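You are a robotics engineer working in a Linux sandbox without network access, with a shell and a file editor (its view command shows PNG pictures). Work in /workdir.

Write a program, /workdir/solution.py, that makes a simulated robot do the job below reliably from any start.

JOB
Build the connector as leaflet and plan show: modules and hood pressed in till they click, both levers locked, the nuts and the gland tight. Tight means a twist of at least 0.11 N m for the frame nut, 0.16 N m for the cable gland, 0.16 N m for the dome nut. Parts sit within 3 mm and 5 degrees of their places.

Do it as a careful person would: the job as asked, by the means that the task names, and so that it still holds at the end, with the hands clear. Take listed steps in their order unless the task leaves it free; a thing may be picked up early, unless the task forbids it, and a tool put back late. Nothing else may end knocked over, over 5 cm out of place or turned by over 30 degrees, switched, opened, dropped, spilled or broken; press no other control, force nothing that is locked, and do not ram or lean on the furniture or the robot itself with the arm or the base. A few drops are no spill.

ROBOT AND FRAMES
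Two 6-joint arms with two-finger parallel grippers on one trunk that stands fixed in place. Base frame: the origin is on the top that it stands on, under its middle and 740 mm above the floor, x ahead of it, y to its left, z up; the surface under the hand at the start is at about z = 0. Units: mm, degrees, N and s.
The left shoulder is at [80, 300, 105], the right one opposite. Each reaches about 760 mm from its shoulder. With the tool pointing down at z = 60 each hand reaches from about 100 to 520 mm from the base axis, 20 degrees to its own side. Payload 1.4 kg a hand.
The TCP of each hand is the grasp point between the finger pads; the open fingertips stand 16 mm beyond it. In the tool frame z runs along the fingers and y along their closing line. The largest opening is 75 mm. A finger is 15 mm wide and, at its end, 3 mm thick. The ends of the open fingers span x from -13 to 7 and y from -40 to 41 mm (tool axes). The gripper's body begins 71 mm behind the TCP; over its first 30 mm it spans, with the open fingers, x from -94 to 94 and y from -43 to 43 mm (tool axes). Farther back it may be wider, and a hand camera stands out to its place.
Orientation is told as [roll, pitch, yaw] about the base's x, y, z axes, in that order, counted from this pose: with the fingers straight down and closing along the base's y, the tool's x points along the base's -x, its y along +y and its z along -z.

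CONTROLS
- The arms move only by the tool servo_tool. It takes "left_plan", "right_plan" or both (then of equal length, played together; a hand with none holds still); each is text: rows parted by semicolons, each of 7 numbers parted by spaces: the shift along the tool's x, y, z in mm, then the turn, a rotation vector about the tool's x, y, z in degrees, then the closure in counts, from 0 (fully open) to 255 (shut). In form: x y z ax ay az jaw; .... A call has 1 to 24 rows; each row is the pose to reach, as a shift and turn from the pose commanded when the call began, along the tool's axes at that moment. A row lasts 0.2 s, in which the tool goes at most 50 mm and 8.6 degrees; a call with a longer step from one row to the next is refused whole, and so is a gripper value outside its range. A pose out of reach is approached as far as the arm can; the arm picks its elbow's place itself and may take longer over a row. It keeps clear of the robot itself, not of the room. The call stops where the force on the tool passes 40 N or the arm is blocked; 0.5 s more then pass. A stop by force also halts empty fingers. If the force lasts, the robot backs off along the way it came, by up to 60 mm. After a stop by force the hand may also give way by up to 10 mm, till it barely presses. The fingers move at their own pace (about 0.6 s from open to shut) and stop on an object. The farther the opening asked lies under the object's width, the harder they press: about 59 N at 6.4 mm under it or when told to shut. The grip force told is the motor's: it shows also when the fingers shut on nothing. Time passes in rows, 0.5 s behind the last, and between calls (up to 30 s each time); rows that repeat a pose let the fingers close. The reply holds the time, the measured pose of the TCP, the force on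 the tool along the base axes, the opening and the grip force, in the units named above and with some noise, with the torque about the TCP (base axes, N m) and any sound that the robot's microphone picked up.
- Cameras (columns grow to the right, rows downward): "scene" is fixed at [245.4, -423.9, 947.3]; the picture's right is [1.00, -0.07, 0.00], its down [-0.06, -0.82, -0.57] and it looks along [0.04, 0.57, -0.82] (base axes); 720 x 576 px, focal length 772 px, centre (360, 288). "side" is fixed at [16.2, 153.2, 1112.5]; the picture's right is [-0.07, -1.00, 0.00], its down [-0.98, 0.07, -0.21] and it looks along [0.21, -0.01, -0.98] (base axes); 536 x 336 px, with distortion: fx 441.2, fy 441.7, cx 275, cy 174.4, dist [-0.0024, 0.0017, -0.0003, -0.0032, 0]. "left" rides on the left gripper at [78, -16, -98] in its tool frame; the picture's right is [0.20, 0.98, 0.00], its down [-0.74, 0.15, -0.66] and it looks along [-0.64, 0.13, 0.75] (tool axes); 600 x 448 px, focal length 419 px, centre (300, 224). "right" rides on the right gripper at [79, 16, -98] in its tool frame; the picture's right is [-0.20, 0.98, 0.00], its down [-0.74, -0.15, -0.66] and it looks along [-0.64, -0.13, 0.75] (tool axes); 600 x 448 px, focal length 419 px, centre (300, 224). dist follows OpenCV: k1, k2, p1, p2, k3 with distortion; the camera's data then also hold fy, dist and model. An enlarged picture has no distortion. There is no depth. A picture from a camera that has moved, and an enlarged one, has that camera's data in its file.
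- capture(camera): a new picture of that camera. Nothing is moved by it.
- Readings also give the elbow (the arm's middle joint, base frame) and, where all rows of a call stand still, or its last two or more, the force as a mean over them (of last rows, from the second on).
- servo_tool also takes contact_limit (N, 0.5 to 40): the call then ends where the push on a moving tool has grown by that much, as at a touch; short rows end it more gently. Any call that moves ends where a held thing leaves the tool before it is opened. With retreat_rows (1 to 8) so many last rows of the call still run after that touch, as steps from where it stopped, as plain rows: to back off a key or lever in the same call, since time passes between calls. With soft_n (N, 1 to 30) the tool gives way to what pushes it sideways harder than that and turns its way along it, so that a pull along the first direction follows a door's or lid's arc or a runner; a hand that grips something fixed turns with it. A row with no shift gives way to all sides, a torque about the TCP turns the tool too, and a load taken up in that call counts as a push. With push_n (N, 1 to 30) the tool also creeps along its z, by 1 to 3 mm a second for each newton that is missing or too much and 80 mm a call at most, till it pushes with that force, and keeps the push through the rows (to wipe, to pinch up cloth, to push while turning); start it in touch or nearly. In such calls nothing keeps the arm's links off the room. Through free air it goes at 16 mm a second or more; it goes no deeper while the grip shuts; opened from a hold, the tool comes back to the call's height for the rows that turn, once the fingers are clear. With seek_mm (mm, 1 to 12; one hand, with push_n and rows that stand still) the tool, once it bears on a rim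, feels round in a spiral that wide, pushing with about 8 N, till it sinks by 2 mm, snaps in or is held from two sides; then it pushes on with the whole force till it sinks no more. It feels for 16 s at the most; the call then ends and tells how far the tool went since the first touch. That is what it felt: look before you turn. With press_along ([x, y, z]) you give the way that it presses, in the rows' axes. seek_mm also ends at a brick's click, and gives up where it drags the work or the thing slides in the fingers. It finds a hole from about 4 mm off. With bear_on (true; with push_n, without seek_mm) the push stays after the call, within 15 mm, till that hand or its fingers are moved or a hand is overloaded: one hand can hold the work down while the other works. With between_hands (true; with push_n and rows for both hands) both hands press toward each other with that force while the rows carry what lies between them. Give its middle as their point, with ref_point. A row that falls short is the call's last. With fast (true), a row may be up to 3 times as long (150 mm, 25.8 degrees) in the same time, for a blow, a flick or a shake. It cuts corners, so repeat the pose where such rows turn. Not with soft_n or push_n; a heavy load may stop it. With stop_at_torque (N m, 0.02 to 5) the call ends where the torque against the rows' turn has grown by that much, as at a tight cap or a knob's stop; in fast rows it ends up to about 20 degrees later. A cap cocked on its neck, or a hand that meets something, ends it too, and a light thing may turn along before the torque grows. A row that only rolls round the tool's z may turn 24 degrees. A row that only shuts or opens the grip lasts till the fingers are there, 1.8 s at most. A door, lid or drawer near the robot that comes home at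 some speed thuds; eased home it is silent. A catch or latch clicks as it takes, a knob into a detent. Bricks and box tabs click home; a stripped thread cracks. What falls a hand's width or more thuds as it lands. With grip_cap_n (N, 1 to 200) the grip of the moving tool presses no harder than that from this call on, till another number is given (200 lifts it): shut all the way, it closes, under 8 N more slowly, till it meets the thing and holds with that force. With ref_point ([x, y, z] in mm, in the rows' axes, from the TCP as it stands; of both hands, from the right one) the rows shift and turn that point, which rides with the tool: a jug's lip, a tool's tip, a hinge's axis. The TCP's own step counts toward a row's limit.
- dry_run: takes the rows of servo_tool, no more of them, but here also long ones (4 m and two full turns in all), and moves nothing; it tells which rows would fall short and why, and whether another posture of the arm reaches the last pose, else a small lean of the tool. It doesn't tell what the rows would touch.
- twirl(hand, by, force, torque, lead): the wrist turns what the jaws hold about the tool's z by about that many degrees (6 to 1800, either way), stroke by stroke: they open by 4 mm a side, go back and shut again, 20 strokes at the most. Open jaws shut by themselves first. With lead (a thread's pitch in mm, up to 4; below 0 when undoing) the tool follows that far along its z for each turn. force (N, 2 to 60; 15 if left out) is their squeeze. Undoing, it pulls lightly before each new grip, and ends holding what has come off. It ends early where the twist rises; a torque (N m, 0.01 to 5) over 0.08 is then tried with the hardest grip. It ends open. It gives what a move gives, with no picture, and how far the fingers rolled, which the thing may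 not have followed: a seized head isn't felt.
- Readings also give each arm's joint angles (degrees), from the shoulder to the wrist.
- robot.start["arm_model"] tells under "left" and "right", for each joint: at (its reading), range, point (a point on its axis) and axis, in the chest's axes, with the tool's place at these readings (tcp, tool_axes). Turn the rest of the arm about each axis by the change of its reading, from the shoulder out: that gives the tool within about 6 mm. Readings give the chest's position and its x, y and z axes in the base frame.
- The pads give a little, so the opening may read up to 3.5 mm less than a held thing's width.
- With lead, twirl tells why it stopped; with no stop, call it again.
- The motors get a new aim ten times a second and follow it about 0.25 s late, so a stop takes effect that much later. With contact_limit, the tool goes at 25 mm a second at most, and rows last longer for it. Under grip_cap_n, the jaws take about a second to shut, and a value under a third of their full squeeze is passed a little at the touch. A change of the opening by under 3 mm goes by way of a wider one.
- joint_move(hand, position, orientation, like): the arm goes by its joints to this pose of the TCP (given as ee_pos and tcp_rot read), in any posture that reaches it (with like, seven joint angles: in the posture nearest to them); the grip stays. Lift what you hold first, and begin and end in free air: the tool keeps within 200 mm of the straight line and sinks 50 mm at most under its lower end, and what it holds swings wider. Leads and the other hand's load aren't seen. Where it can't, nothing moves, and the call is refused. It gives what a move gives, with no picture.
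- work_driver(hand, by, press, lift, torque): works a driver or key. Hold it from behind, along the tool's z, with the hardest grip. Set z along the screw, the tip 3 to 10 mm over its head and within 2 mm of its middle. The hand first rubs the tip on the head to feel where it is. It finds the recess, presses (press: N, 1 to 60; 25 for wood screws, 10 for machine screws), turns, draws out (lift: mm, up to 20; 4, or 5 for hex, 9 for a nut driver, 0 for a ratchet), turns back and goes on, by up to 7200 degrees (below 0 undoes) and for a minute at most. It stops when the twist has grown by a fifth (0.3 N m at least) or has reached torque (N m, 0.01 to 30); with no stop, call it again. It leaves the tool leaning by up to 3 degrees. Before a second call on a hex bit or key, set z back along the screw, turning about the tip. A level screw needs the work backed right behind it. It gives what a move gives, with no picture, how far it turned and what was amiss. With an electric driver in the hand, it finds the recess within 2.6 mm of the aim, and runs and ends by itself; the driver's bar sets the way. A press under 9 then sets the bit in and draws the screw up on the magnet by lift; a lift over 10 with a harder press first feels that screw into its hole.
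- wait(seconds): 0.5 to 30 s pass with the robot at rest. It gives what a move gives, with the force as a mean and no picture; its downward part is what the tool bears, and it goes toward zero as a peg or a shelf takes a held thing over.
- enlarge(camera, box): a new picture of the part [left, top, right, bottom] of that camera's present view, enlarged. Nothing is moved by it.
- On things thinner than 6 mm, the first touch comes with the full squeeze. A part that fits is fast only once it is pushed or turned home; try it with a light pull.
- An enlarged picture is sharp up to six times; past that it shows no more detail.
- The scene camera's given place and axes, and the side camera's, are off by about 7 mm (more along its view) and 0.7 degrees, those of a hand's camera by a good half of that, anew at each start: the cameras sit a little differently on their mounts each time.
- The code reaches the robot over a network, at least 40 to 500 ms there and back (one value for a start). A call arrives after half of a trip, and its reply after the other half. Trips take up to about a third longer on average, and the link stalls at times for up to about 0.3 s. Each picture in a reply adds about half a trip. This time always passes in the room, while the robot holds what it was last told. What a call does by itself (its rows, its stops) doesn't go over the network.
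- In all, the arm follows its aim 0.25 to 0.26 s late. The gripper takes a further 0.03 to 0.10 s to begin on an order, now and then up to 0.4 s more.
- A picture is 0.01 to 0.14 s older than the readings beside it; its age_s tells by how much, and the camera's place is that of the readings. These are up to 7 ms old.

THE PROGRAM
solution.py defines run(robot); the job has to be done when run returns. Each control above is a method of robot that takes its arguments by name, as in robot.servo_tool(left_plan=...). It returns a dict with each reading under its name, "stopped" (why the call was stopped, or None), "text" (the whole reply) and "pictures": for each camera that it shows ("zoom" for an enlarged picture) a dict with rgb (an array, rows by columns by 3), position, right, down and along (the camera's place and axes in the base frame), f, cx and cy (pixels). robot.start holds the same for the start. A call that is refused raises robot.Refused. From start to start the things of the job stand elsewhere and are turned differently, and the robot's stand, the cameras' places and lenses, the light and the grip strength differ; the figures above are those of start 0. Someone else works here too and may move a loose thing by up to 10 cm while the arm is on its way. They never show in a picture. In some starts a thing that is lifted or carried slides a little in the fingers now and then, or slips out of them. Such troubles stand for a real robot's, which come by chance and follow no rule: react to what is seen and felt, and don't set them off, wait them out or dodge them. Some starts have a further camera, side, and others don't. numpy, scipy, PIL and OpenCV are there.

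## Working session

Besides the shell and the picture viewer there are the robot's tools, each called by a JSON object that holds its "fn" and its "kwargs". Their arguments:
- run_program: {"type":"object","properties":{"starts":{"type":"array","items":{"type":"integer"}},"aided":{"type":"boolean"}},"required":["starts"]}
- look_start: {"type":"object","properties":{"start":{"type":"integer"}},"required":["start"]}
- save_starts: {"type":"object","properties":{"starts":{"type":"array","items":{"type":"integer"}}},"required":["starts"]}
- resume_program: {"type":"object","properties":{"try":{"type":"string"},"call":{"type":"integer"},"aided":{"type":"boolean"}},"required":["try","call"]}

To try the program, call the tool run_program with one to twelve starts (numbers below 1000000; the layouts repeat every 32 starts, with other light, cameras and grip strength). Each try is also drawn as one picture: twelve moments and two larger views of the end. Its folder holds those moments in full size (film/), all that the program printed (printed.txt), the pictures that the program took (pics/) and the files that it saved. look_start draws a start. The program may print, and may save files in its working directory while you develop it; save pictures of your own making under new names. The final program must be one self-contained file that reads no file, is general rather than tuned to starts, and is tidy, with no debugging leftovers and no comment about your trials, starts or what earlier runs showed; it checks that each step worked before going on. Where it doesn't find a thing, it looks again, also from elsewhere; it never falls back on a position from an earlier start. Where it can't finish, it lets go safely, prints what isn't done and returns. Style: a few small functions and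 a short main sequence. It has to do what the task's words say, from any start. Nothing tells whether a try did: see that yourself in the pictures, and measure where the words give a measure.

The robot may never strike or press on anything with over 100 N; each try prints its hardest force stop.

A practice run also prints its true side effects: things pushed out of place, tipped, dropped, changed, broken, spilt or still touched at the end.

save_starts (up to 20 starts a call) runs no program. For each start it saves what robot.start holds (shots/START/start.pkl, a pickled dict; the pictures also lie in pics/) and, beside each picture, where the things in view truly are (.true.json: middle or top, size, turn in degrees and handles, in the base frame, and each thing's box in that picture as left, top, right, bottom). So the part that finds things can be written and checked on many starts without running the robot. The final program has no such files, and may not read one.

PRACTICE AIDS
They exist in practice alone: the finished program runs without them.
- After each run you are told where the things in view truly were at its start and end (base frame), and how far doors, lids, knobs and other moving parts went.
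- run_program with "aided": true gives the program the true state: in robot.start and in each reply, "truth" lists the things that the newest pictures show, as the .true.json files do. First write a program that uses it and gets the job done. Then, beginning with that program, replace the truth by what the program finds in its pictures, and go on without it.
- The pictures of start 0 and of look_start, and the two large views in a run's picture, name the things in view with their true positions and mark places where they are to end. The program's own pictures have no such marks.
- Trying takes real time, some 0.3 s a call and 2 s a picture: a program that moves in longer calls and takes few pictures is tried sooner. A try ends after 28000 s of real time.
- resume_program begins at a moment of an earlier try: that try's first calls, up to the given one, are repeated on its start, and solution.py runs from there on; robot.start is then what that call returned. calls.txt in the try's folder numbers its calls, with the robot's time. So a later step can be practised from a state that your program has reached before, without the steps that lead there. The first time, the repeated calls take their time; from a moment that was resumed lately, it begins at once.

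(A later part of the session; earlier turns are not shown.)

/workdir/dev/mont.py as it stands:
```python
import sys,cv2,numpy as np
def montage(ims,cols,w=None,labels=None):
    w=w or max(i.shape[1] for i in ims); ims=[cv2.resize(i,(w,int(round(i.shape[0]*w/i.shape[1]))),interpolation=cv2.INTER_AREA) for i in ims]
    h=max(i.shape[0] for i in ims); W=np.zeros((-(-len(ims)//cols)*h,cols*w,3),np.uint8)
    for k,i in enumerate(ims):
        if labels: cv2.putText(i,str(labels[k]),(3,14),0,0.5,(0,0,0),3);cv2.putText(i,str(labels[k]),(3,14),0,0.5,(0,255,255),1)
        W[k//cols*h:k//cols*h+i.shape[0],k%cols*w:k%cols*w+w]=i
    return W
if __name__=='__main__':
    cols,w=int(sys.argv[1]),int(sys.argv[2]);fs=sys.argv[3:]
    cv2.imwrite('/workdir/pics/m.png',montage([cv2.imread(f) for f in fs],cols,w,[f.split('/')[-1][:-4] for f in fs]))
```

View /workdir/runs/041_start2/film.png

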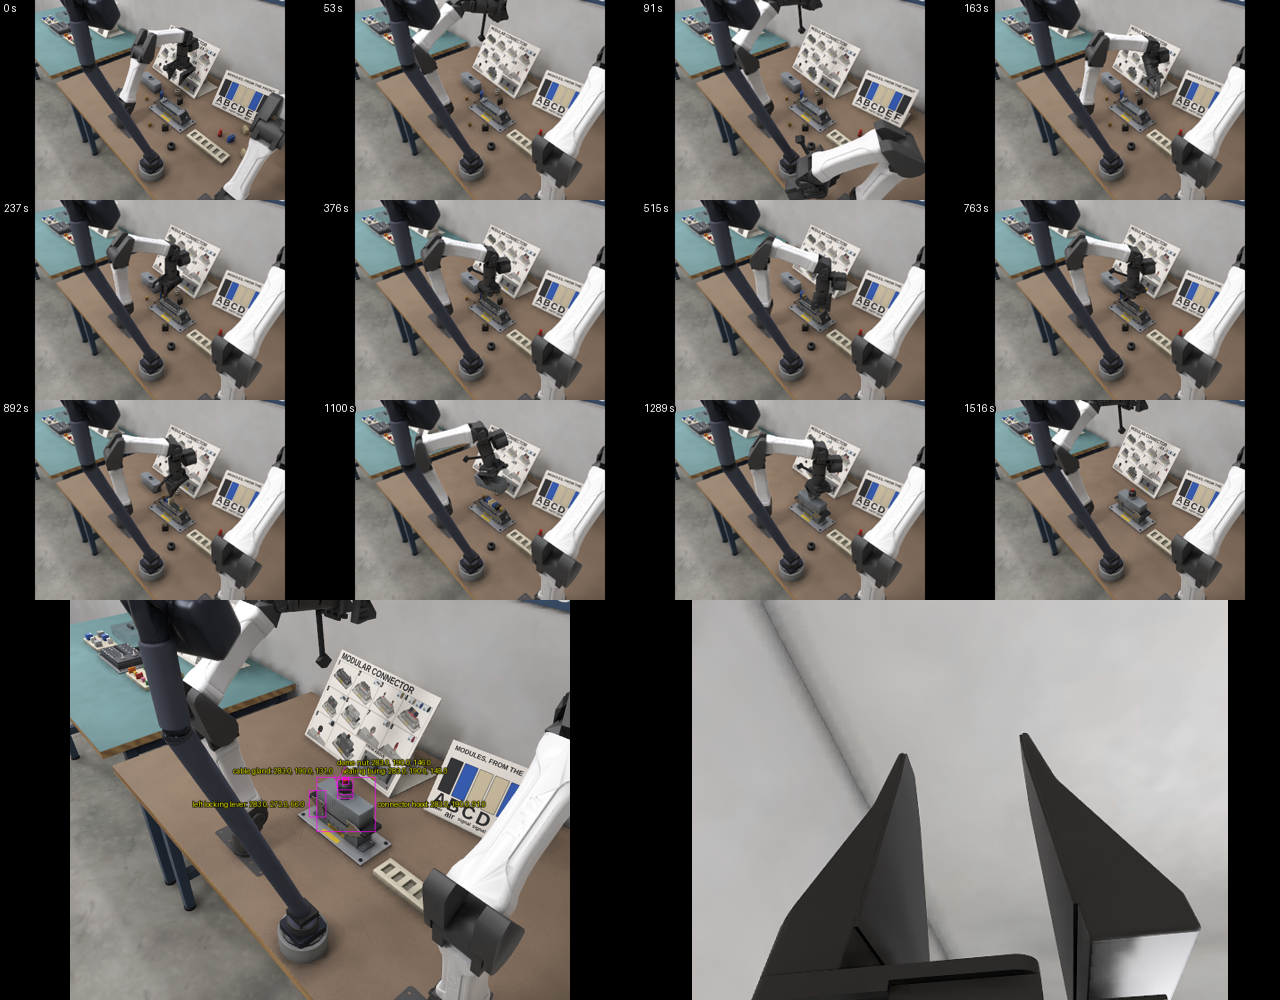

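```bash
cd /workdir; cp -r src src_041; grep -v -E 'drive|sighting|lower|stroke|grip |identify|sweep|work|grasp miss' runs/041_start2/dbg.txt | cut -c1-150
```

```text
#7 mount left [0.89 0.88 0.88] [2.33 -3.07 0.66 0.38 0.44 0.03]
#15 mount right [0.88 0.89 0.90] [1.89 1.81 -0.90 -0.25 -0.23 0.56]
#19 base? 0.64 [289.8 193.9 -2.28] -1.26
#38 calibrated left 12 [-0.02 -0.01 -2.17 0.19 -0.43 0.00 -0.00 0.46 -0.24 1.22 -0.84 1.34] [277.3 186.9 0.00]
#59 calibrated right 11 [-1.29 -1.70 3.86 -0.55 -0.02 0.31 1.93 0.16 -0.04 -2.64 3.84 2.60] [281.9 195.0 0.00]
#59 board leaflet 106.10 0.86 [2.07 1.64] [208.3 221.9 -0.78 0.13 0.13 -4.85]
#59 board plan 198.30 0.86 [2.07 1.84] [242.8 -215.5 2.55 -0.35 -0.03 8.12]
#98 CHECKPOINT 00 clock 162.90 cpu 31.38
#98 move frame True frame left (36.7, 46.7) 0.08 0.00 [281.9 195.0 59.5]
#101 part frame 0.85 1.01 [-0.35 1.21 1.08 0.51 -0.72 0.06]
#110 gripped 36.80 36.70 [-0.89 -0.08 -0.27 0.11 0.03 -0.14] [-0.10 0.50 -0.40]
#113 load frame 0.58 [-0.05 -0.16 0.21 0.12 -0.28 -0.22] 36.80
#117 load frame 0.57 [0.01 -0.01 0.01 -0.03 -0.02 -0.02] 36.80
#126 seated frame 0.74 [0.66 0.17 0.43 -0.12 0.53 0.08]
#126 CHECKPOINT 01 clock 194.90 cpu 33.44
#126 move frame nut True frame nut left (16, 26) 0.06 0.00 [280.4 258.6 75.0]
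#129 part frame nut 0.52 0.64 [-1.27 -1.02 0.76 0.12 0.81 0.16]
#134 gripped 14.60 16 [-0.22 0.28 0.62 -0.06 0.09 -0.01] [0.70 0.10 0.30]
#137 load frame nut 0.61 [1.11 0.09 0.03 0.01 -0.13 -0.01] 14.60
#141 load frame nut 0.63 [0.07 0.09 -0.12 0.09 0.00 -0.01] 14.60
#149 seek 2.37 [1.98 -0.05 2.37 0.91 -1.10 -0.96] [1.70 0.10 -0.70]
#152 seated frame nut 0.65 [0.29 0.03 5.07 -0.02 0.34 -0.64]
#152 arc left 26
#155 seated frame nut 0.64 [0.31 0.06 4.94 -0.11 0.40 0.05]
#250 screwed 6.23 True
#255 seated frame nut 0.67 [0.32 0.02 0.40 0.05 0.12 -0.11]
#255 CHECKPOINT 02 clock 453.70 cpu 37.00
#255 move frame nut True frame nut left (16, 26) 0.04 0.00 [283.4 131.4 75.0]
#258 part frame nut 0.60 0.75 [-1.00 0.04 0.45 -0.01 0.40 0.86]
#265 gripped 14.40 16 [1.53 0.19 0.48 0.03 0.32 0.08] [-1.10 -0.10 -0.30]
#268 load frame nut 0.68 [0.65 0.48 -0.02 -0.04 0.21 -0.00] 14.40
#270 load frame nut 0.66 [0.07 0.13 -0.10 0.10 -0.06 0.00] 14.40
#278 seated frame nut 0.68 [-0.07 0.07 4.79 -0.28 -0.09 -0.16]
#278 arc left 26
#281 seated frame nut 0.70 [-0.00 0.14 4.57 -0.27 -0.07 0.33]
#373 screwed 6.17 True
#378 seated frame nut 0.69 [0.03 0.42 0.24 -0.29 -0.06 -0.32]
#378 CHECKPOINT 03 clock 689.50 cpu 40.24
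#378 arc left 26
#381 seated frame nut 0.65 [0.37 0.05 0.28 0.07 0.13 -0.11]
#393 screwed 0.00 True
#398 seated frame nut 0.67 [0.35 -0.01 0.30 -0.10 0.18 0.03]
#398 CHECKPOINT 04 clock 714.50 cpu 40.94
#398 arc left 26
#401 seated frame nut 0.70 [0.05 0.38 0.29 -0.33 -0.15 -0.24]
#412 screwed 0.03 True
#417 seated frame nut 0.68 [0.05 0.40 0.25 -0.35 -0.10 -0.27]
#417 CHECKPOINT 05 clock 738.60 cpu 41.68
#417 move power module True power module left (30.6, 40.6) 0.41 0.00 [280.9 237.5 71.0]
#420 part power module 0.80 1.05 [0.53 0.89 -0.67 0.11 -0.27 -0.25]
#428 gripped 30.10 30.60 [-0.30 0.44 -0.67 0.01 -0.18 -0.15] [-0.40 -1.00 -0.70]
#431 load power module 0.74 [-0.39 0.08 -0.36 0.20 -1.49 -0.32] 30.10
#434 load power module 0.75 [-0.96 -0.20 0.09 -0.33 1.59 0.06] 30.10
#444 seated power module 0.73 [-0.22 0.07 11.1 0.05 -0.42 0.22]
#447 seated power module 0.84 [-0.11 -0.09 12.1 0.03 0.16 0.52]
#453 pressed [1.59 0.39 0.34 1.11 -1.95 -0.17] [-1.60 -0.20 0.10] snap
#454 CHECKPOINT 06 clock 778.90 cpu 43.91
#454 move air module True air module left (30.6, 40.6) 0.27 0.00 [281.3 220.5 71.0]
#457 part air module 0.79 1.02 [1.40 1.45 0.19 0.21 -0.11 -0.54]
#466 gripped 30.10 30.60 [0.33 -0.60 -0.23 0.21 0.18 0.14] [-1.40 0.10 0.00]
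#469 load air module 0.69 [-1.13 -0.28 -2.44 -0.21 -0.65 -0.09] 30.10
#471 load air module 0.71 [0.05 -0.05 0.12 -0.09 -0.15 0.03] 30.10
#481 seated air module 0.71 [0.15 -0.11 11.7 -0.07 0.48 0.44]
#484 seated air module 0.81 [0.30 -0.07 12.2 -0.07 0.79 -0.00]
#490 pressed [2.06 0.70 0.56 1.19 -1.96 0.06] [1.00 0.50 -1.10] snap
#491 CHECKPOINT 07 clock 820.50 cpu 46.09
#491 move signal module False signal module right (30.6, 40.6) 8.88 9.00 [110.1 -154.2 0.00]
#495 part signal module 0.56 0.77 [0.99 0.03 -0.41 -0.26 -0.57 0.35]
#503 gripped 30.20 30.60 [-0.78 0.09 -0.76 -0.02 -0.09 0.14] [-1.60 -0.80 -0.60]
#506 load signal module 0.44 [-2.15 -0.01 -0.67 -0.07 0.90 0.10] 30.20
#511 move signal module True signal module left (30.6, 40.6) 18.00 18.00 [281.7 203.5 71.0]
#515 part signal module 0.65 0.89 [1.87 2.71 1.57 0.38 -0.71 0.30]
#524 gripped 30.00 30.60 [-0.45 0.68 1.24 -0.02 -0.01 0.17] [-0.20 -1.80 1.30]
#527 load signal module 0.57 [-0.40 -0.03 0.01 -0.34 0.71 0.12] 30.00
#529 load signal module 0.58 [0.25 0.12 -0.25 0.07 0.19 -0.02] 30.00
#542 seated signal module 0.53 [-0.14 -0.07 12.0 0.29 -0.06 0.20]
#545 seated signal module 0.61 [-0.20 0.05 12.2 0.24 -0.89 0.33]
#550 pressed [1.43 -0.41 0.04 1.33 -1.87 0.08] [-0.50 0.30 -1.10] snap
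#551 CHECKPOINT 08 clock 896.90 cpu 50.14
#551 move signal module False signal module right (30.6, 40.6) 0.11 0.00 [110.1 -154.2 0.00]
#555 part signal module 0.63 0.86 [1.51 1.70 -0.75 0.41 0.34 -0.12]
#566 gripped 30.10 30.60 [0.00 0.16 -0.67 -0.03 0.03 -0.11] [-1.10 -0.20 -0.30]
#569 load signal module 0.51 [-1.60 0.18 -1.71 -0.04 -1.00 -0.08] 30.10
#575 move signal module True signal module left (30.6, 40.6) 18.00 18.00 [282.1 186.5 71.0]
#579 part signal module 0.66 0.90 [-2.31 1.98 1.35 0.34 -0.73 0.23]
#588 gripped 29.80 30.60 [0.03 0.25 0.98 -0.15 0.11 -0.07] [0.70 0.50 -0.20]
#591 load signal module 0.60 [1.22 -0.25 0.46 -0.16 0.26 -0.14] 29.80
#595 load signal module 0.59 [0.26 0.02 -0.20 -0.12 0.14 -0.12] 29.80
#607 seated signal module 0.58 [-0.16 -0.25 11.0 0.35 0.05 -0.29]
#610 seated signal module 0.60 [-0.22 0.04 10.9 0.54 -0.68 0.01]
#616 pressed [0.83 -0.39 0.58 1.61 -2.14 -0.13] [0.20 0.30 0.80] snap
#617 CHECKPOINT 09 clock 977.80 cpu 54.27
#617 move air module True air module left (30.6, 40.6) 27.74 27.00 [282.5 169.5 71.0]
#620 part air module 0.69 0.94 [3.47 0.25 3.16 -0.18 0.27 -0.80]
#629 gripped 30.00 30.60 [0.94 -0.76 2.14 -0.05 0.23 -0.19] [0.40 -0.60 0.60]
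#632 load air module 0.68 [-1.36 0.01 -0.30 0.03 -1.21 0.12] 30.00
#634 load air module 0.70 [0.32 -0.11 -0.11 -0.01 -1.86 0.03] 30.00
#647 seated air module 0.75 [0.18 0.01 12.6 -0.21 0.50 0.41]
#650 seated air module 0.35 [0.06 -0.02 12.6 0.41 0.41 4.40]
#656 pressed [5.60 -2.04 -4.85 3.06 -1.33 -0.07] [2.40 -1.30 1.70] 
#660 seated air module 0.55 [-0.55 0.15 2.04 -0.59 -1.04 0.80]
#666 pressed [2.30 4.95 1.30 0.99 -2.85 0.21] [0.40 -1.20 2.20] snap
#667 CHECKPOINT 10 clock 1035.00 cpu 56.96
#667 move power module True power module left (30.6, 40.6) 0.14 0.00 [282.9 152.5 71.0]
#670 part power module 0.79 1.03 [-0.93 0.39 -0.03 0.47 0.14 -0.01]
#678 gripped 30.10 30.60 [0.19 -0.37 0.15 -0.08 0.03 0.16] [0.10 -0.80 0.10]
#681 load power module 0.76 [-0.39 -0.08 -0.20 -0.08 0.09 -0.05] 30.10
#683 load power module 0.77 [0.15 0.07 0.04 0.10 -0.17 0.04] 30.10
#695 seated power module 0.80 [-0.10 0.10 11.0 -0.27 0.11 0.08]
#698 seated power module 0.79 [-0.03 0.04 11.1 -0.43 0.52 0.49]
#703 pressed [1.71 0.87 0.12 1.94 -1.98 0.05] [0.10 0.50 0.00] snap
#704 CHECKPOINT 11 clock 1079.60 cpu 59.69
#704 move hood True hood left (50.2, 60.2) 9.07 9.00 [281.9 195.0 59.5]
#707 part hood 0.62 0.65 [0.76 0.26 0.28 -0.25 0.22 -0.02]
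#715 gripped 50.70 50.20 [0.03 0.65 0.58 0.01 0.09 -0.03] [1.80 1.70 0.30]
#720 load hood 0.62 [-0.17 -0.02 -0.03 -0.11 -0.14 -0.28] 50.70
#722 load hood 0.61 [-0.10 0.06 0.04 -0.00 0.09 -0.05] 50.70
#738 seated hood 0.62 [0.34 0.50 -0.03 -0.34 0.31 0.01]
#741 seated hood 0.63 [0.31 -0.09 -0.06 -0.00 -0.05 -0.20]
#741 CHECKPOINT 12 clock 1126.00 cpu 61.90
#744 lever 1 [0.00 0.00 0.00 0.00 0.00 0.00 0.00 0.00 0.00 0.49 0.39 0.01 0.00 0.01 0.01] {1: np.float64(22.5), -1: 0}
#760 lifted 78 [3.00 6.90 -4.20] click
#764 lever 1 [0.47 0.50 0.55 0.57 0.57 0.55 0.56 0.57 0.62 0.66 0.69 0.69 0.68 0.68 0.70] {1: np.float64(35.0), -1: 0}
#764 CHECKPOINT 13 clock 1149.90 cpu 62.63
#765 TROUBLE no free way for the left arm
#769 lever -1 [0.00 0.00 0.00 0.00 0.00 0.00 0.00 0.00 0.53 0.75 0.75 0.70 0.22 0.23 0.20] {1: np.float64(35.0), -1: np.float64(25.0)}
#784 lifted 75 [1.10 -3.30 -3.00] click
#788 lever -1 [0.44 0.45 0.49 0.54 0.57 0.57 0.59 0.61 0.62 0.65 0.62 0.65 0.64 0.64 0.65] {1: np.float64(35.0), -1: np.float64(27.5)}
#796 lifted 35 [-0.20 -0.20 -6.80] click
#800 lever -1 [0.00 0.00 0.00 0.00 0.00 0.83 0.11 0.46 0.50 0.77 0.78 0.80 0.81 0.83 0.80] {1: np.float64(35.0), -1: np.float64(32.5)}
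#800 CHECKPOINT 14 clock 1190.30 cpu 64.80
#800 move gland True gland left (27, 37) 17.98 18.00 [281.9 195.0 119.5]
#803 part gland 0.68 0.86 [-1.06 0.17 -1.45 0.17 -0.17 0.86]
#810 gripped 26.10 27 [0.13 -0.54 -0.15 0.10 0.22 0.34] [-1.50 0.30 -0.10]
#813 load gland 0.59 [0.84 0.77 0.13 0.74 0.46 -0.14] 26.10
#816 load gland 0.62 [0.61 0.60 -0.36 0.46 -0.28 0.07] 26.10
#824 seated gland 0.62 [0.05 0.19 4.93 -0.48 0.51 0.49]
#824 arc left 26
#827 seated gland 0.61 [0.07 0.21 4.80 -0.54 0.35 0.22]
#878 screwed 2.99 True
#883 seated gland 0.61 [0.03 0.08 0.41 -0.52 0.59 1.18]
#883 CHECKPOINT 15 clock 1332.80 cpu 68.51
#883 move bung True bung left (12.8, 22.8) 17.76 18.00 [281.9 195.0 128.3]
#886 part bung 0.64 0.86 [-0.09 0.06 -0.57 -0.15 -0.22 0.05]
#895 gripped 11.60 12.80 [-0.68 0.89 0.36 -0.07 -0.03 0.19] [-1.10 -0.20 0.10]
#898 load bung 0.71 [1.29 -0.75 -0.35 -0.02 -0.27 -0.01] 11.60
#902 load bung 0.69 [0.11 -0.04 -0.26 0.11 0.28 0.00] 11.60
#914 seated bung 0.66 [-0.05 0.08 0.97 -0.46 0.07 -0.22]
#914 CHECKPOINT 16 clock 1364.70 cpu 70.77
#914 move dome nut True dome nut left (36, 46) 17.77 18.00 [281.9 195.0 139.0]
#917 part dome nut 0.63 0.78 [0.38 -0.66 0.30 -0.01 -0.45 1.09]
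#923 gripped 34.60 36 [-0.14 -0.07 -0.22 0.12 -0.09 0.05] [0.40 -0.30 1.10]
#926 load dome nut 0.67 [-0.10 0.24 0.16 0.23 0.20 0.00] 34.20
#929 load dome nut 0.68 [-0.07 0.08 0.08 -0.02 0.04 -0.02] 34.20
#942 seated dome nut 0.62 [-0.08 -0.17 5.93 0.47 0.35 0.04]
#942 arc left 26
#945 seated dome nut 0.67 [-0.02 -0.15 5.54 0.72 0.55 0.63]
#994 screwed 3.02 True
#999 seated dome nut 0.67 [-0.07 -0.17 1.13 0.72 0.39 0.92]
```

```bash
cd /workdir && R=runs/041_start2; python3 dev/mont.py 3 560 $R/s0744_lever.jpg $R/s0764_lever.jpg $R/s0769_lever.jpg $R/s0788_lever.jpg $R/s0800_lever.jpg $R/s0650_seated.jpg; sed -n '/^#741 CHECK/,/^#800 CHECK/p' $R/dbg.txt | cut -c1-170
```

```text
#741 CHECKPOINT 12 clock 1126.00 cpu 61.90
#742 drive 1 {} [264.5 189.1 194.7] [-0.20 -0.40 1.70] 74.50 {}
#743 drive 20 {} [281.1 294.2 91.2] [2.40 -0.10 1.00] 74.50 {}
#744 work 0.72 [0.44 -0.59 0.55 0.08 0.34 0.03]
#744 lever 1 [0.00 0.00 0.00 0.00 0.00 0.00 0.00 0.00 0.00 0.49 0.39 0.01 0.00 0.01 0.01] {1: np.float64(22.5), -1: 0}
#745 drive 1 {} [280.7 288.9 90.2] [-2.60 -0.10 -1.30] 74.50 {}
#746 drive 1 {} [282.4 289.5 91.2] [-4.10 -0.10 -1.50] 74.50 {}
#747 drive 2 {} [282.8 286.8 68.4] [3.50 3.80 2.10] 74.50 {}
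#748 drive 1 {} [281.1 286.9 65.8] [4.20 0.60 -0.30] 74.50 {}
#749 drive 1 {} [281.5 287.2 66.4] [0.80 -0.60 0.50] 74.50 {}
#750 drive 1 {} [281.9 287.0 66.4] [-0.80 0.30 -0.80] 58.70 {}
#752 drive 1 {} [281.0 285.7 67.4] [-1.90 0.50 -4.20] 58.70 {}
#753 drive 1 {} [281.0 284.5 69.8] [-2.80 0.20 -7.20] 58.70 {}
#754 drive 1 {} [281.1 283.2 73.3] [-0.70 0.40 -6.60] 58.70 {}
#755 drive 1 {} [281.1 281.7 77.0] [-3.30 0.20 -8.10] 58.70 {}
#756 drive 1 {} [281.5 279.9 80.0] [-1.10 1.70 -7.80] 58.70 {}
#757 drive 1 {} [281.5 277.8 82.9] [1.00 3.40 -6.40] 58.70 {}
#758 drive 1 {} [281.5 275.7 85.3] [0.20 3.90 -5.30] 58.70 {}
#759 drive 1 {} [282.0 271.9 89.6] [0.50 4.70 -4.10] 58.80 {}
#760 drive 1 {} [281.9 268.5 92.3] [3.00 6.90 -4.20] 58.50 {'heard': 'click'}
#760 lifted 78 [3.00 6.90 -4.20] click
#762 drive 1 {} [282.3 269.5 92.0] [-0.20 0.30 -0.50] 74.90 {}
#763 drive 3 {} [283.0 269.5 136.2] [0.80 -0.70 -0.40] 74.90 {}
#764 work 0.76 [0.44 -0.73 0.52 0.07 0.49 0.13]
#764 lever 1 [0.47 0.50 0.55 0.57 0.57 0.55 0.56 0.57 0.62 0.66 0.69 0.69 0.68 0.68 0.70] {1: np.float64(35.0), -1: 0}
#764 CHECKPOINT 13 clock 1149.90 cpu 62.63
#765 drive 1 {} [282.8 269.0 136.2] [0.00 0.10 -0.10] 74.90 {}
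#765 TROUBLE no free way for the left arm
#766 drive 1 {} [282.8 269.0 136.2] [0.90 1.00 -0.70] 74.90 {}
#767 drive 24 {} [220.9 203.2 414.2] [-1.00 -1.70 -5.00] 74.90 {}
#768 drive 12 {} [282.1 81.3 94.4] [2.80 -1.50 1.60] 74.90 {}
#769 work 0.79 [-0.33 0.42 0.25 0.03 0.29 -0.16]
#769 lever -1 [0.00 0.00 0.00 0.00 0.00 0.00 0.00 0.00 0.53 0.75 0.75 0.70 0.22 0.23 0.20] {1: np.float64(35.0), -1: np.float64(25.0)}
#770 drive 1 {} [281.8 87.3 93.6] [-0.80 1.00 -0.40] 74.90 {}
#771 drive 1 {} [283.5 88.2 94.2] [0.60 -0.40 -0.10] 74.90 {}
#772 drive 1 {} [282.9 87.7 94.6] [0.30 -0.10 -1.10] 74.90 {}
#773 drive 2 {} [283.5 88.2 74.3] [0.60 -3.00 1.50] 74.90 {}
#774 drive 1 {} [281.9 88.7 70.7] [0.40 -0.30 0.20] 74.90 {}
#775 drive 1 {} [282.7 89.5 70.1] [-1.30 1.20 -0.30] 58.70 {}
#777 drive 1 {} [283.2 90.6 70.6] [0.20 -0.60 -2.90] 58.70 {}
#778 drive 1 {} [283.6 91.1 71.6] [-0.40 -1.40 -5.00] 58.70 {}
#779 drive 1 {} [283.7 92.5 75.2] [-0.60 -1.90 -4.10] 58.70 {}
#780 drive 1 {} [283.7 94.6 79.0] [-0.90 -1.20 -6.10] 58.70 {}
#781 drive 1 {} [283.9 96.5 82.2] [-0.70 -1.80 -5.60] 58.70 {}
#782 drive 1 {} [284.2 99.3 86.4] [-1.20 -3.60 -8.70] 59.10 {}
#783 drive 1 {} [284.0 101.7 89.1] [0.20 -4.20 -4.30] 58.80 {}
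#784 drive 1 {} [284.2 107.3 94.7] [1.10 -3.30 -3.00] 58.90 {'heard': 'click'}
#784 lifted 75 [1.10 -3.30 -3.00] click
#786 drive 1 {} [284.0 105.4 94.1] [-0.30 -0.40 0.20] 74.80 {}
#787 drive 3 {} [284.3 106.6 137.7] [-2.20 3.00 -3.10] 74.80 {}
#788 work 0.78 [0.13 1.21 0.01 -0.07 0.32 0.01]
#788 lever -1 [0.44 0.45 0.49 0.54 0.57 0.57 0.59 0.61 0.62 0.65 0.62 0.65 0.64 0.64 0.65] {1: np.float64(35.0), -1: np.float64(27.5)}
#789 drive 3 {} [285.0 88.9 101.4] [-1.30 1.20 1.30] 74.80 {}
#790 drive 1 {} [282.9 88.8 97.6] [0.80 -0.50 0.10] 74.80 {}
#791 drive 2 {} [282.2 89.4 73.0] [0.60 0.20 1.90] 74.80 {}
#792 drive 1 {} [283.8 92.0 71.5] [0.70 -1.40 0.90] 74.80 {}
#793 drive 1 {} [283.0 91.8 71.3] [-1.20 0.20 -1.70] 74.80 {}
#794 drive 1 {} [283.3 91.6 72.2] [0.40 -0.30 0.10] 59.30 {}
#796 drive 1 {} [283.6 92.8 72.9] [-0.20 -0.20 -6.80] 59.30 {}
#796 lifted 35 [-0.20 -0.20 -6.80] click
#798 drive 1 {} [283.4 92.0 72.0] [1.50 -0.30 0.40] 75.30 {}
#799 drive 3 {} [284.1 89.8 114.9] [-0.90 2.10 -0.60] 75.30 {}
#800 work 0.77 [-0.62 -0.24 0.45 -0.30 0.24 -0.14]
#800 lever -1 [0.00 0.00 0.00 0.00 0.00 0.83 0.11 0.46 0.50 0.77 0.78 0.80 0.81 0.83 0.80] {1: np.float64(35.0), -1: np.float64(32.5)}
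#800 CHECKPOINT 14 clock 1190.30 cpu 64.80
```

View /workdir/pics/m.png

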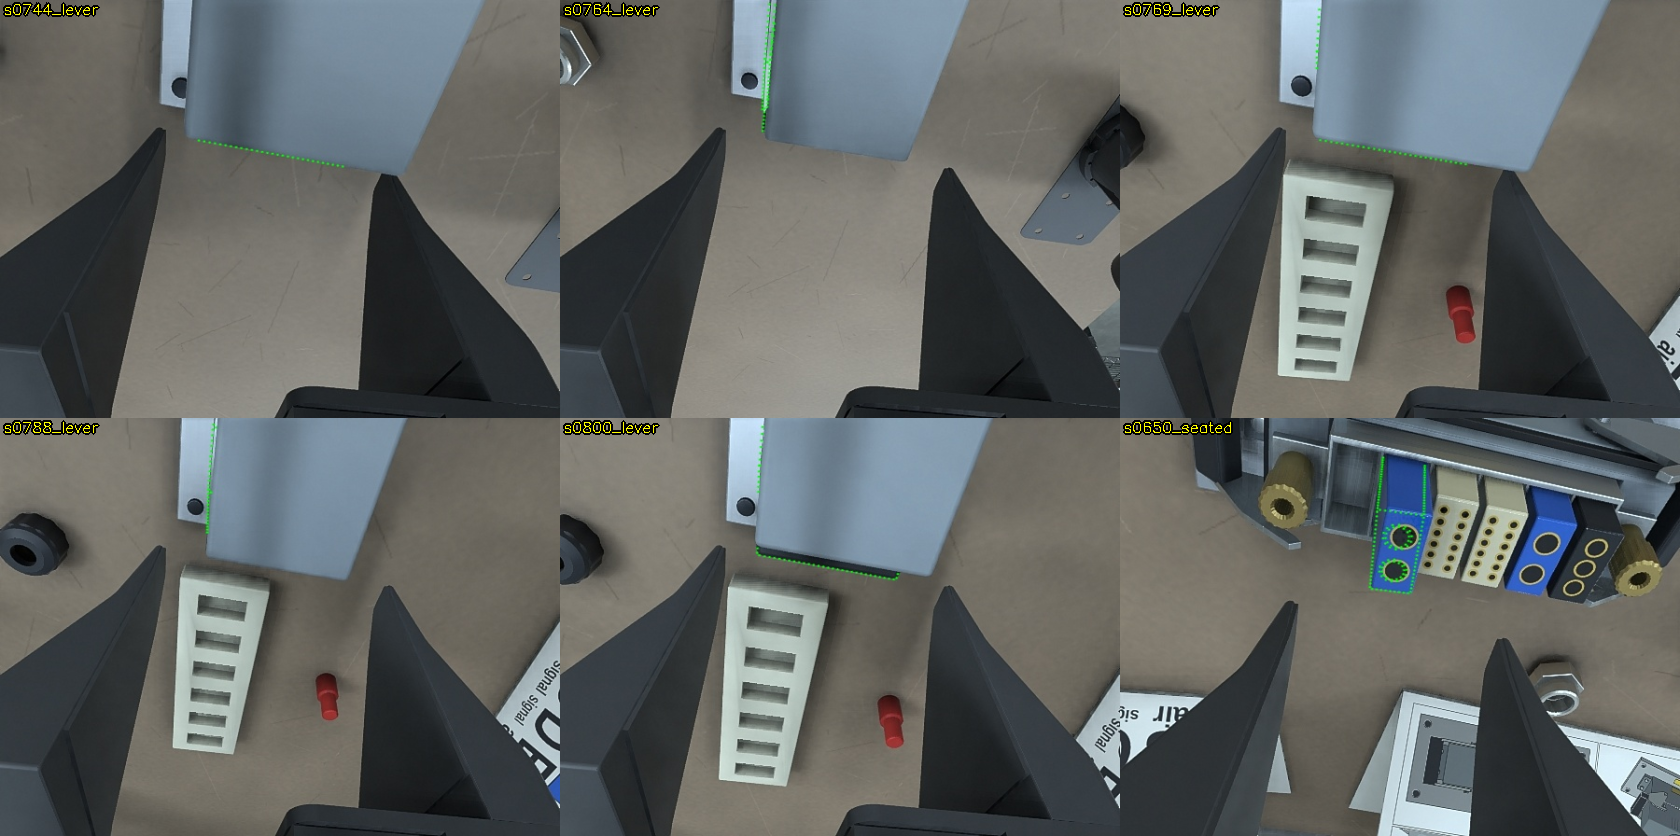

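```bash
cd /workdir && R=runs/041_start2; grep -o "'heard': '[^']*'" $R/dbg.txt | sort | uniq -c; sed -n '/^#233 /,/^#255 CHECK/p' $R/dbg.txt | cut -c1-190; sed -n '/^#647 work/,/^#666 pre/p' $R/dbg.txt | cut -c1-190; grep work $R/dbg.txt | awk '{print $3}' | sort -n | head -8 | tr '\n' ' '; python3 dev/mont.py 2 600 $R/s0650_work.jpg $R/s0660_work.jpg
```

```text
      2 'heard': 'click'
      7 'heard': 'snap'
#233 drive 4 {} [278.6 252.4 101.2] [-0.40 0.30 -0.60] 32.50 {}
#234 drive 1 {} [279.8 252.5 101.7] [-0.90 0.50 0.40] 32.50 {}
#235 drive 1 {} [281.0 253.0 101.9] [-0.40 0.00 -0.90] 32.50 {}
#236 drive 1 {} [282.7 253.0 101.3] [0.50 -1.40 -0.40] 14.70 {}
#236 grip 14.70 [0.29 1.53 -0.71 -0.30 0.03 0.33]
#237 drive 24 {'stop_at_torque': 0.28} [284.8 251.8 101.9] [5.00 -2.80 3.40] 14.60 {}
#238 drive 4 {'stop_at_torque': 0.28} [285.2 251.1 102.2] [6.20 -0.40 2.70] 14.60 {}
#238 stroke 160.90 True
#239 drive 1 {} [284.4 251.4 102.8] [0.10 0.40 0.20] 31.70 {}
#240 drive 24 {} [279.7 252.4 101.2] [4.30 0.50 1.50] 31.70 {}
#241 drive 4 {} [280.5 251.3 101.8] [3.60 -0.80 1.30] 31.70 {}
#242 drive 1 {} [280.6 253.0 101.9] [1.10 0.20 0.50] 31.70 {}
#243 drive 1 {} [282.3 253.1 100.8] [0.90 -0.40 0.60] 14.70 {}
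#243 grip 14.70 [0.38 1.13 -0.84 -0.30 0.02 0.13]
#244 drive 24 {'stop_at_torque': 0.28} [282.5 253.0 100.6] [0.50 0.30 -0.10] 14.60 {'stopped': 'stopped in row 4 (left hand): the torque grew by the amount asked; the commanded pose is now t
#245 stroke 16.00 False
#246 drive 24 {'stop_at_torque': 0.28} [283.1 253.8 100.5] [1.30 -0.30 1.20] 14.70 {'stopped': 'stopped in row 4 (left hand): the torque grew by the amount asked; the commanded pose is now t
#247 stroke 10.20 False
#248 drive 24 {'stop_at_torque': 0.28} [282.9 253.8 100.5] [1.50 -0.10 0.50] 14.70 {'stopped': 'stopped in row 3 (left hand): the torque grew by the amount asked; the commanded pose is now t
#249 stroke 2.12 False
#250 drive 1 {} [282.8 253.7 100.5] [0.40 0.10 -0.60] 32.70 {}
#250 screwed 6.23 True
#251 drive 12 {} [282.5 253.9 101.2] [-0.30 0.60 -1.20] 32.70 {}
#252 drive 3 {} [276.2 254.7 144.7] [0.10 0.40 -0.90] 32.70 {}
#253 drive 1 {} [276.3 255.9 145.4] [0.20 0.10 -0.60] 32.70 {}
#254 drive 1 {} [276.4 255.6 145.6] [0.50 0.30 -0.20] 46.60 {}
#255 work 0.57 [-0.10 0.65 1.02 0.02 0.09 0.33]
#255 seated frame nut 0.67 [0.32 0.02 0.40 0.05 0.12 -0.11]
#255 CHECKPOINT 02 clock 453.70 cpu 37.00
#647 work 0.53 [0.87 1.26 0.73 -0.05 0.05 0.14]
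#647 seated air module 0.75 [0.18 0.01 12.6 -0.21 0.50 0.41]
#648 drive 1 {} [283.2 192.7 138.1] [-1.40 0.80 -0.60] 50.00 {}
#649 drive 16 {} [273.3 163.6 172.4] [1.20 -0.70 1.20] 50.00 {}
#650 work 0.58 [-1.82 -0.30 0.44 0.22 1.03 0.12]
#650 seated air module 0.35 [0.06 -0.02 12.6 0.41 0.41 4.40]
#651 drive 1 {} [273.1 163.9 170.6] [-0.50 0.20 -0.70] 0.00 {}
#652 drive 3 {} [280.8 161.4 132.2] [0.80 0.50 1.70] 0.00 {}
#653 drive 1 {} [280.6 162.2 129.6] [-0.40 -0.10 0.60] 0.00 {}
#654 drive 1 {} [280.9 162.0 130.3] [-0.70 0.00 -0.80] 0.00 {}
#655 drive 8 {'contact_limit': 22} [275.0 160.6 119.8] [0.50 -0.70 1.10] 0.00 {'stopped': 'stopped in row 7 (left hand): the force on the tool changed by as much as was asked; the commanded 
#656 pressed [5.60 -2.04 -4.85 3.06 -1.33 -0.07] [2.40 -1.30 1.70] 
#657 drive 3 {} [273.8 164.3 168.4] [-3.80 1.80 -3.70] 0.00 {}
#658 drive 1 {} [273.4 162.3 170.0] [0.00 0.00 -1.50] 0.00 {}
#659 drive 1 {} [273.9 162.6 170.5] [-0.10 0.70 -0.40] 49.70 {}
#660 work 0.58 [-1.53 -0.31 0.01 0.16 1.01 0.22]
#660 seated air module 0.55 [-0.55 0.15 2.04 -0.59 -1.04 0.80]
#661 drive 1 {} [273.9 162.7 170.5] [0.00 -0.20 -0.30] 0.00 {}
#662 drive 3 {} [280.4 161.0 122.6] [1.00 0.60 2.80] 0.00 {}
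#663 drive 1 {} [281.3 163.6 120.3] [-0.80 0.10 0.70] 0.00 {}
#664 drive 1 {} [281.0 163.1 119.9] [-0.30 0.00 0.00] 0.00 {}
#665 drive 7 {'contact_limit': 28} [278.5 166.8 113.5] [-1.00 0.00 4.00] 0.00 {'stopped': 'stopped in row 7 (left hand): the force on the tool changed by as much as was asked; the commanded 
#666 pressed [2.30 4.95 1.30 0.99 -2.85 0.21] [0.40 -1.20 2.20] snap
0.47 0.49 0.50 0.52 0.52 0.52 0.53 0.53 
```

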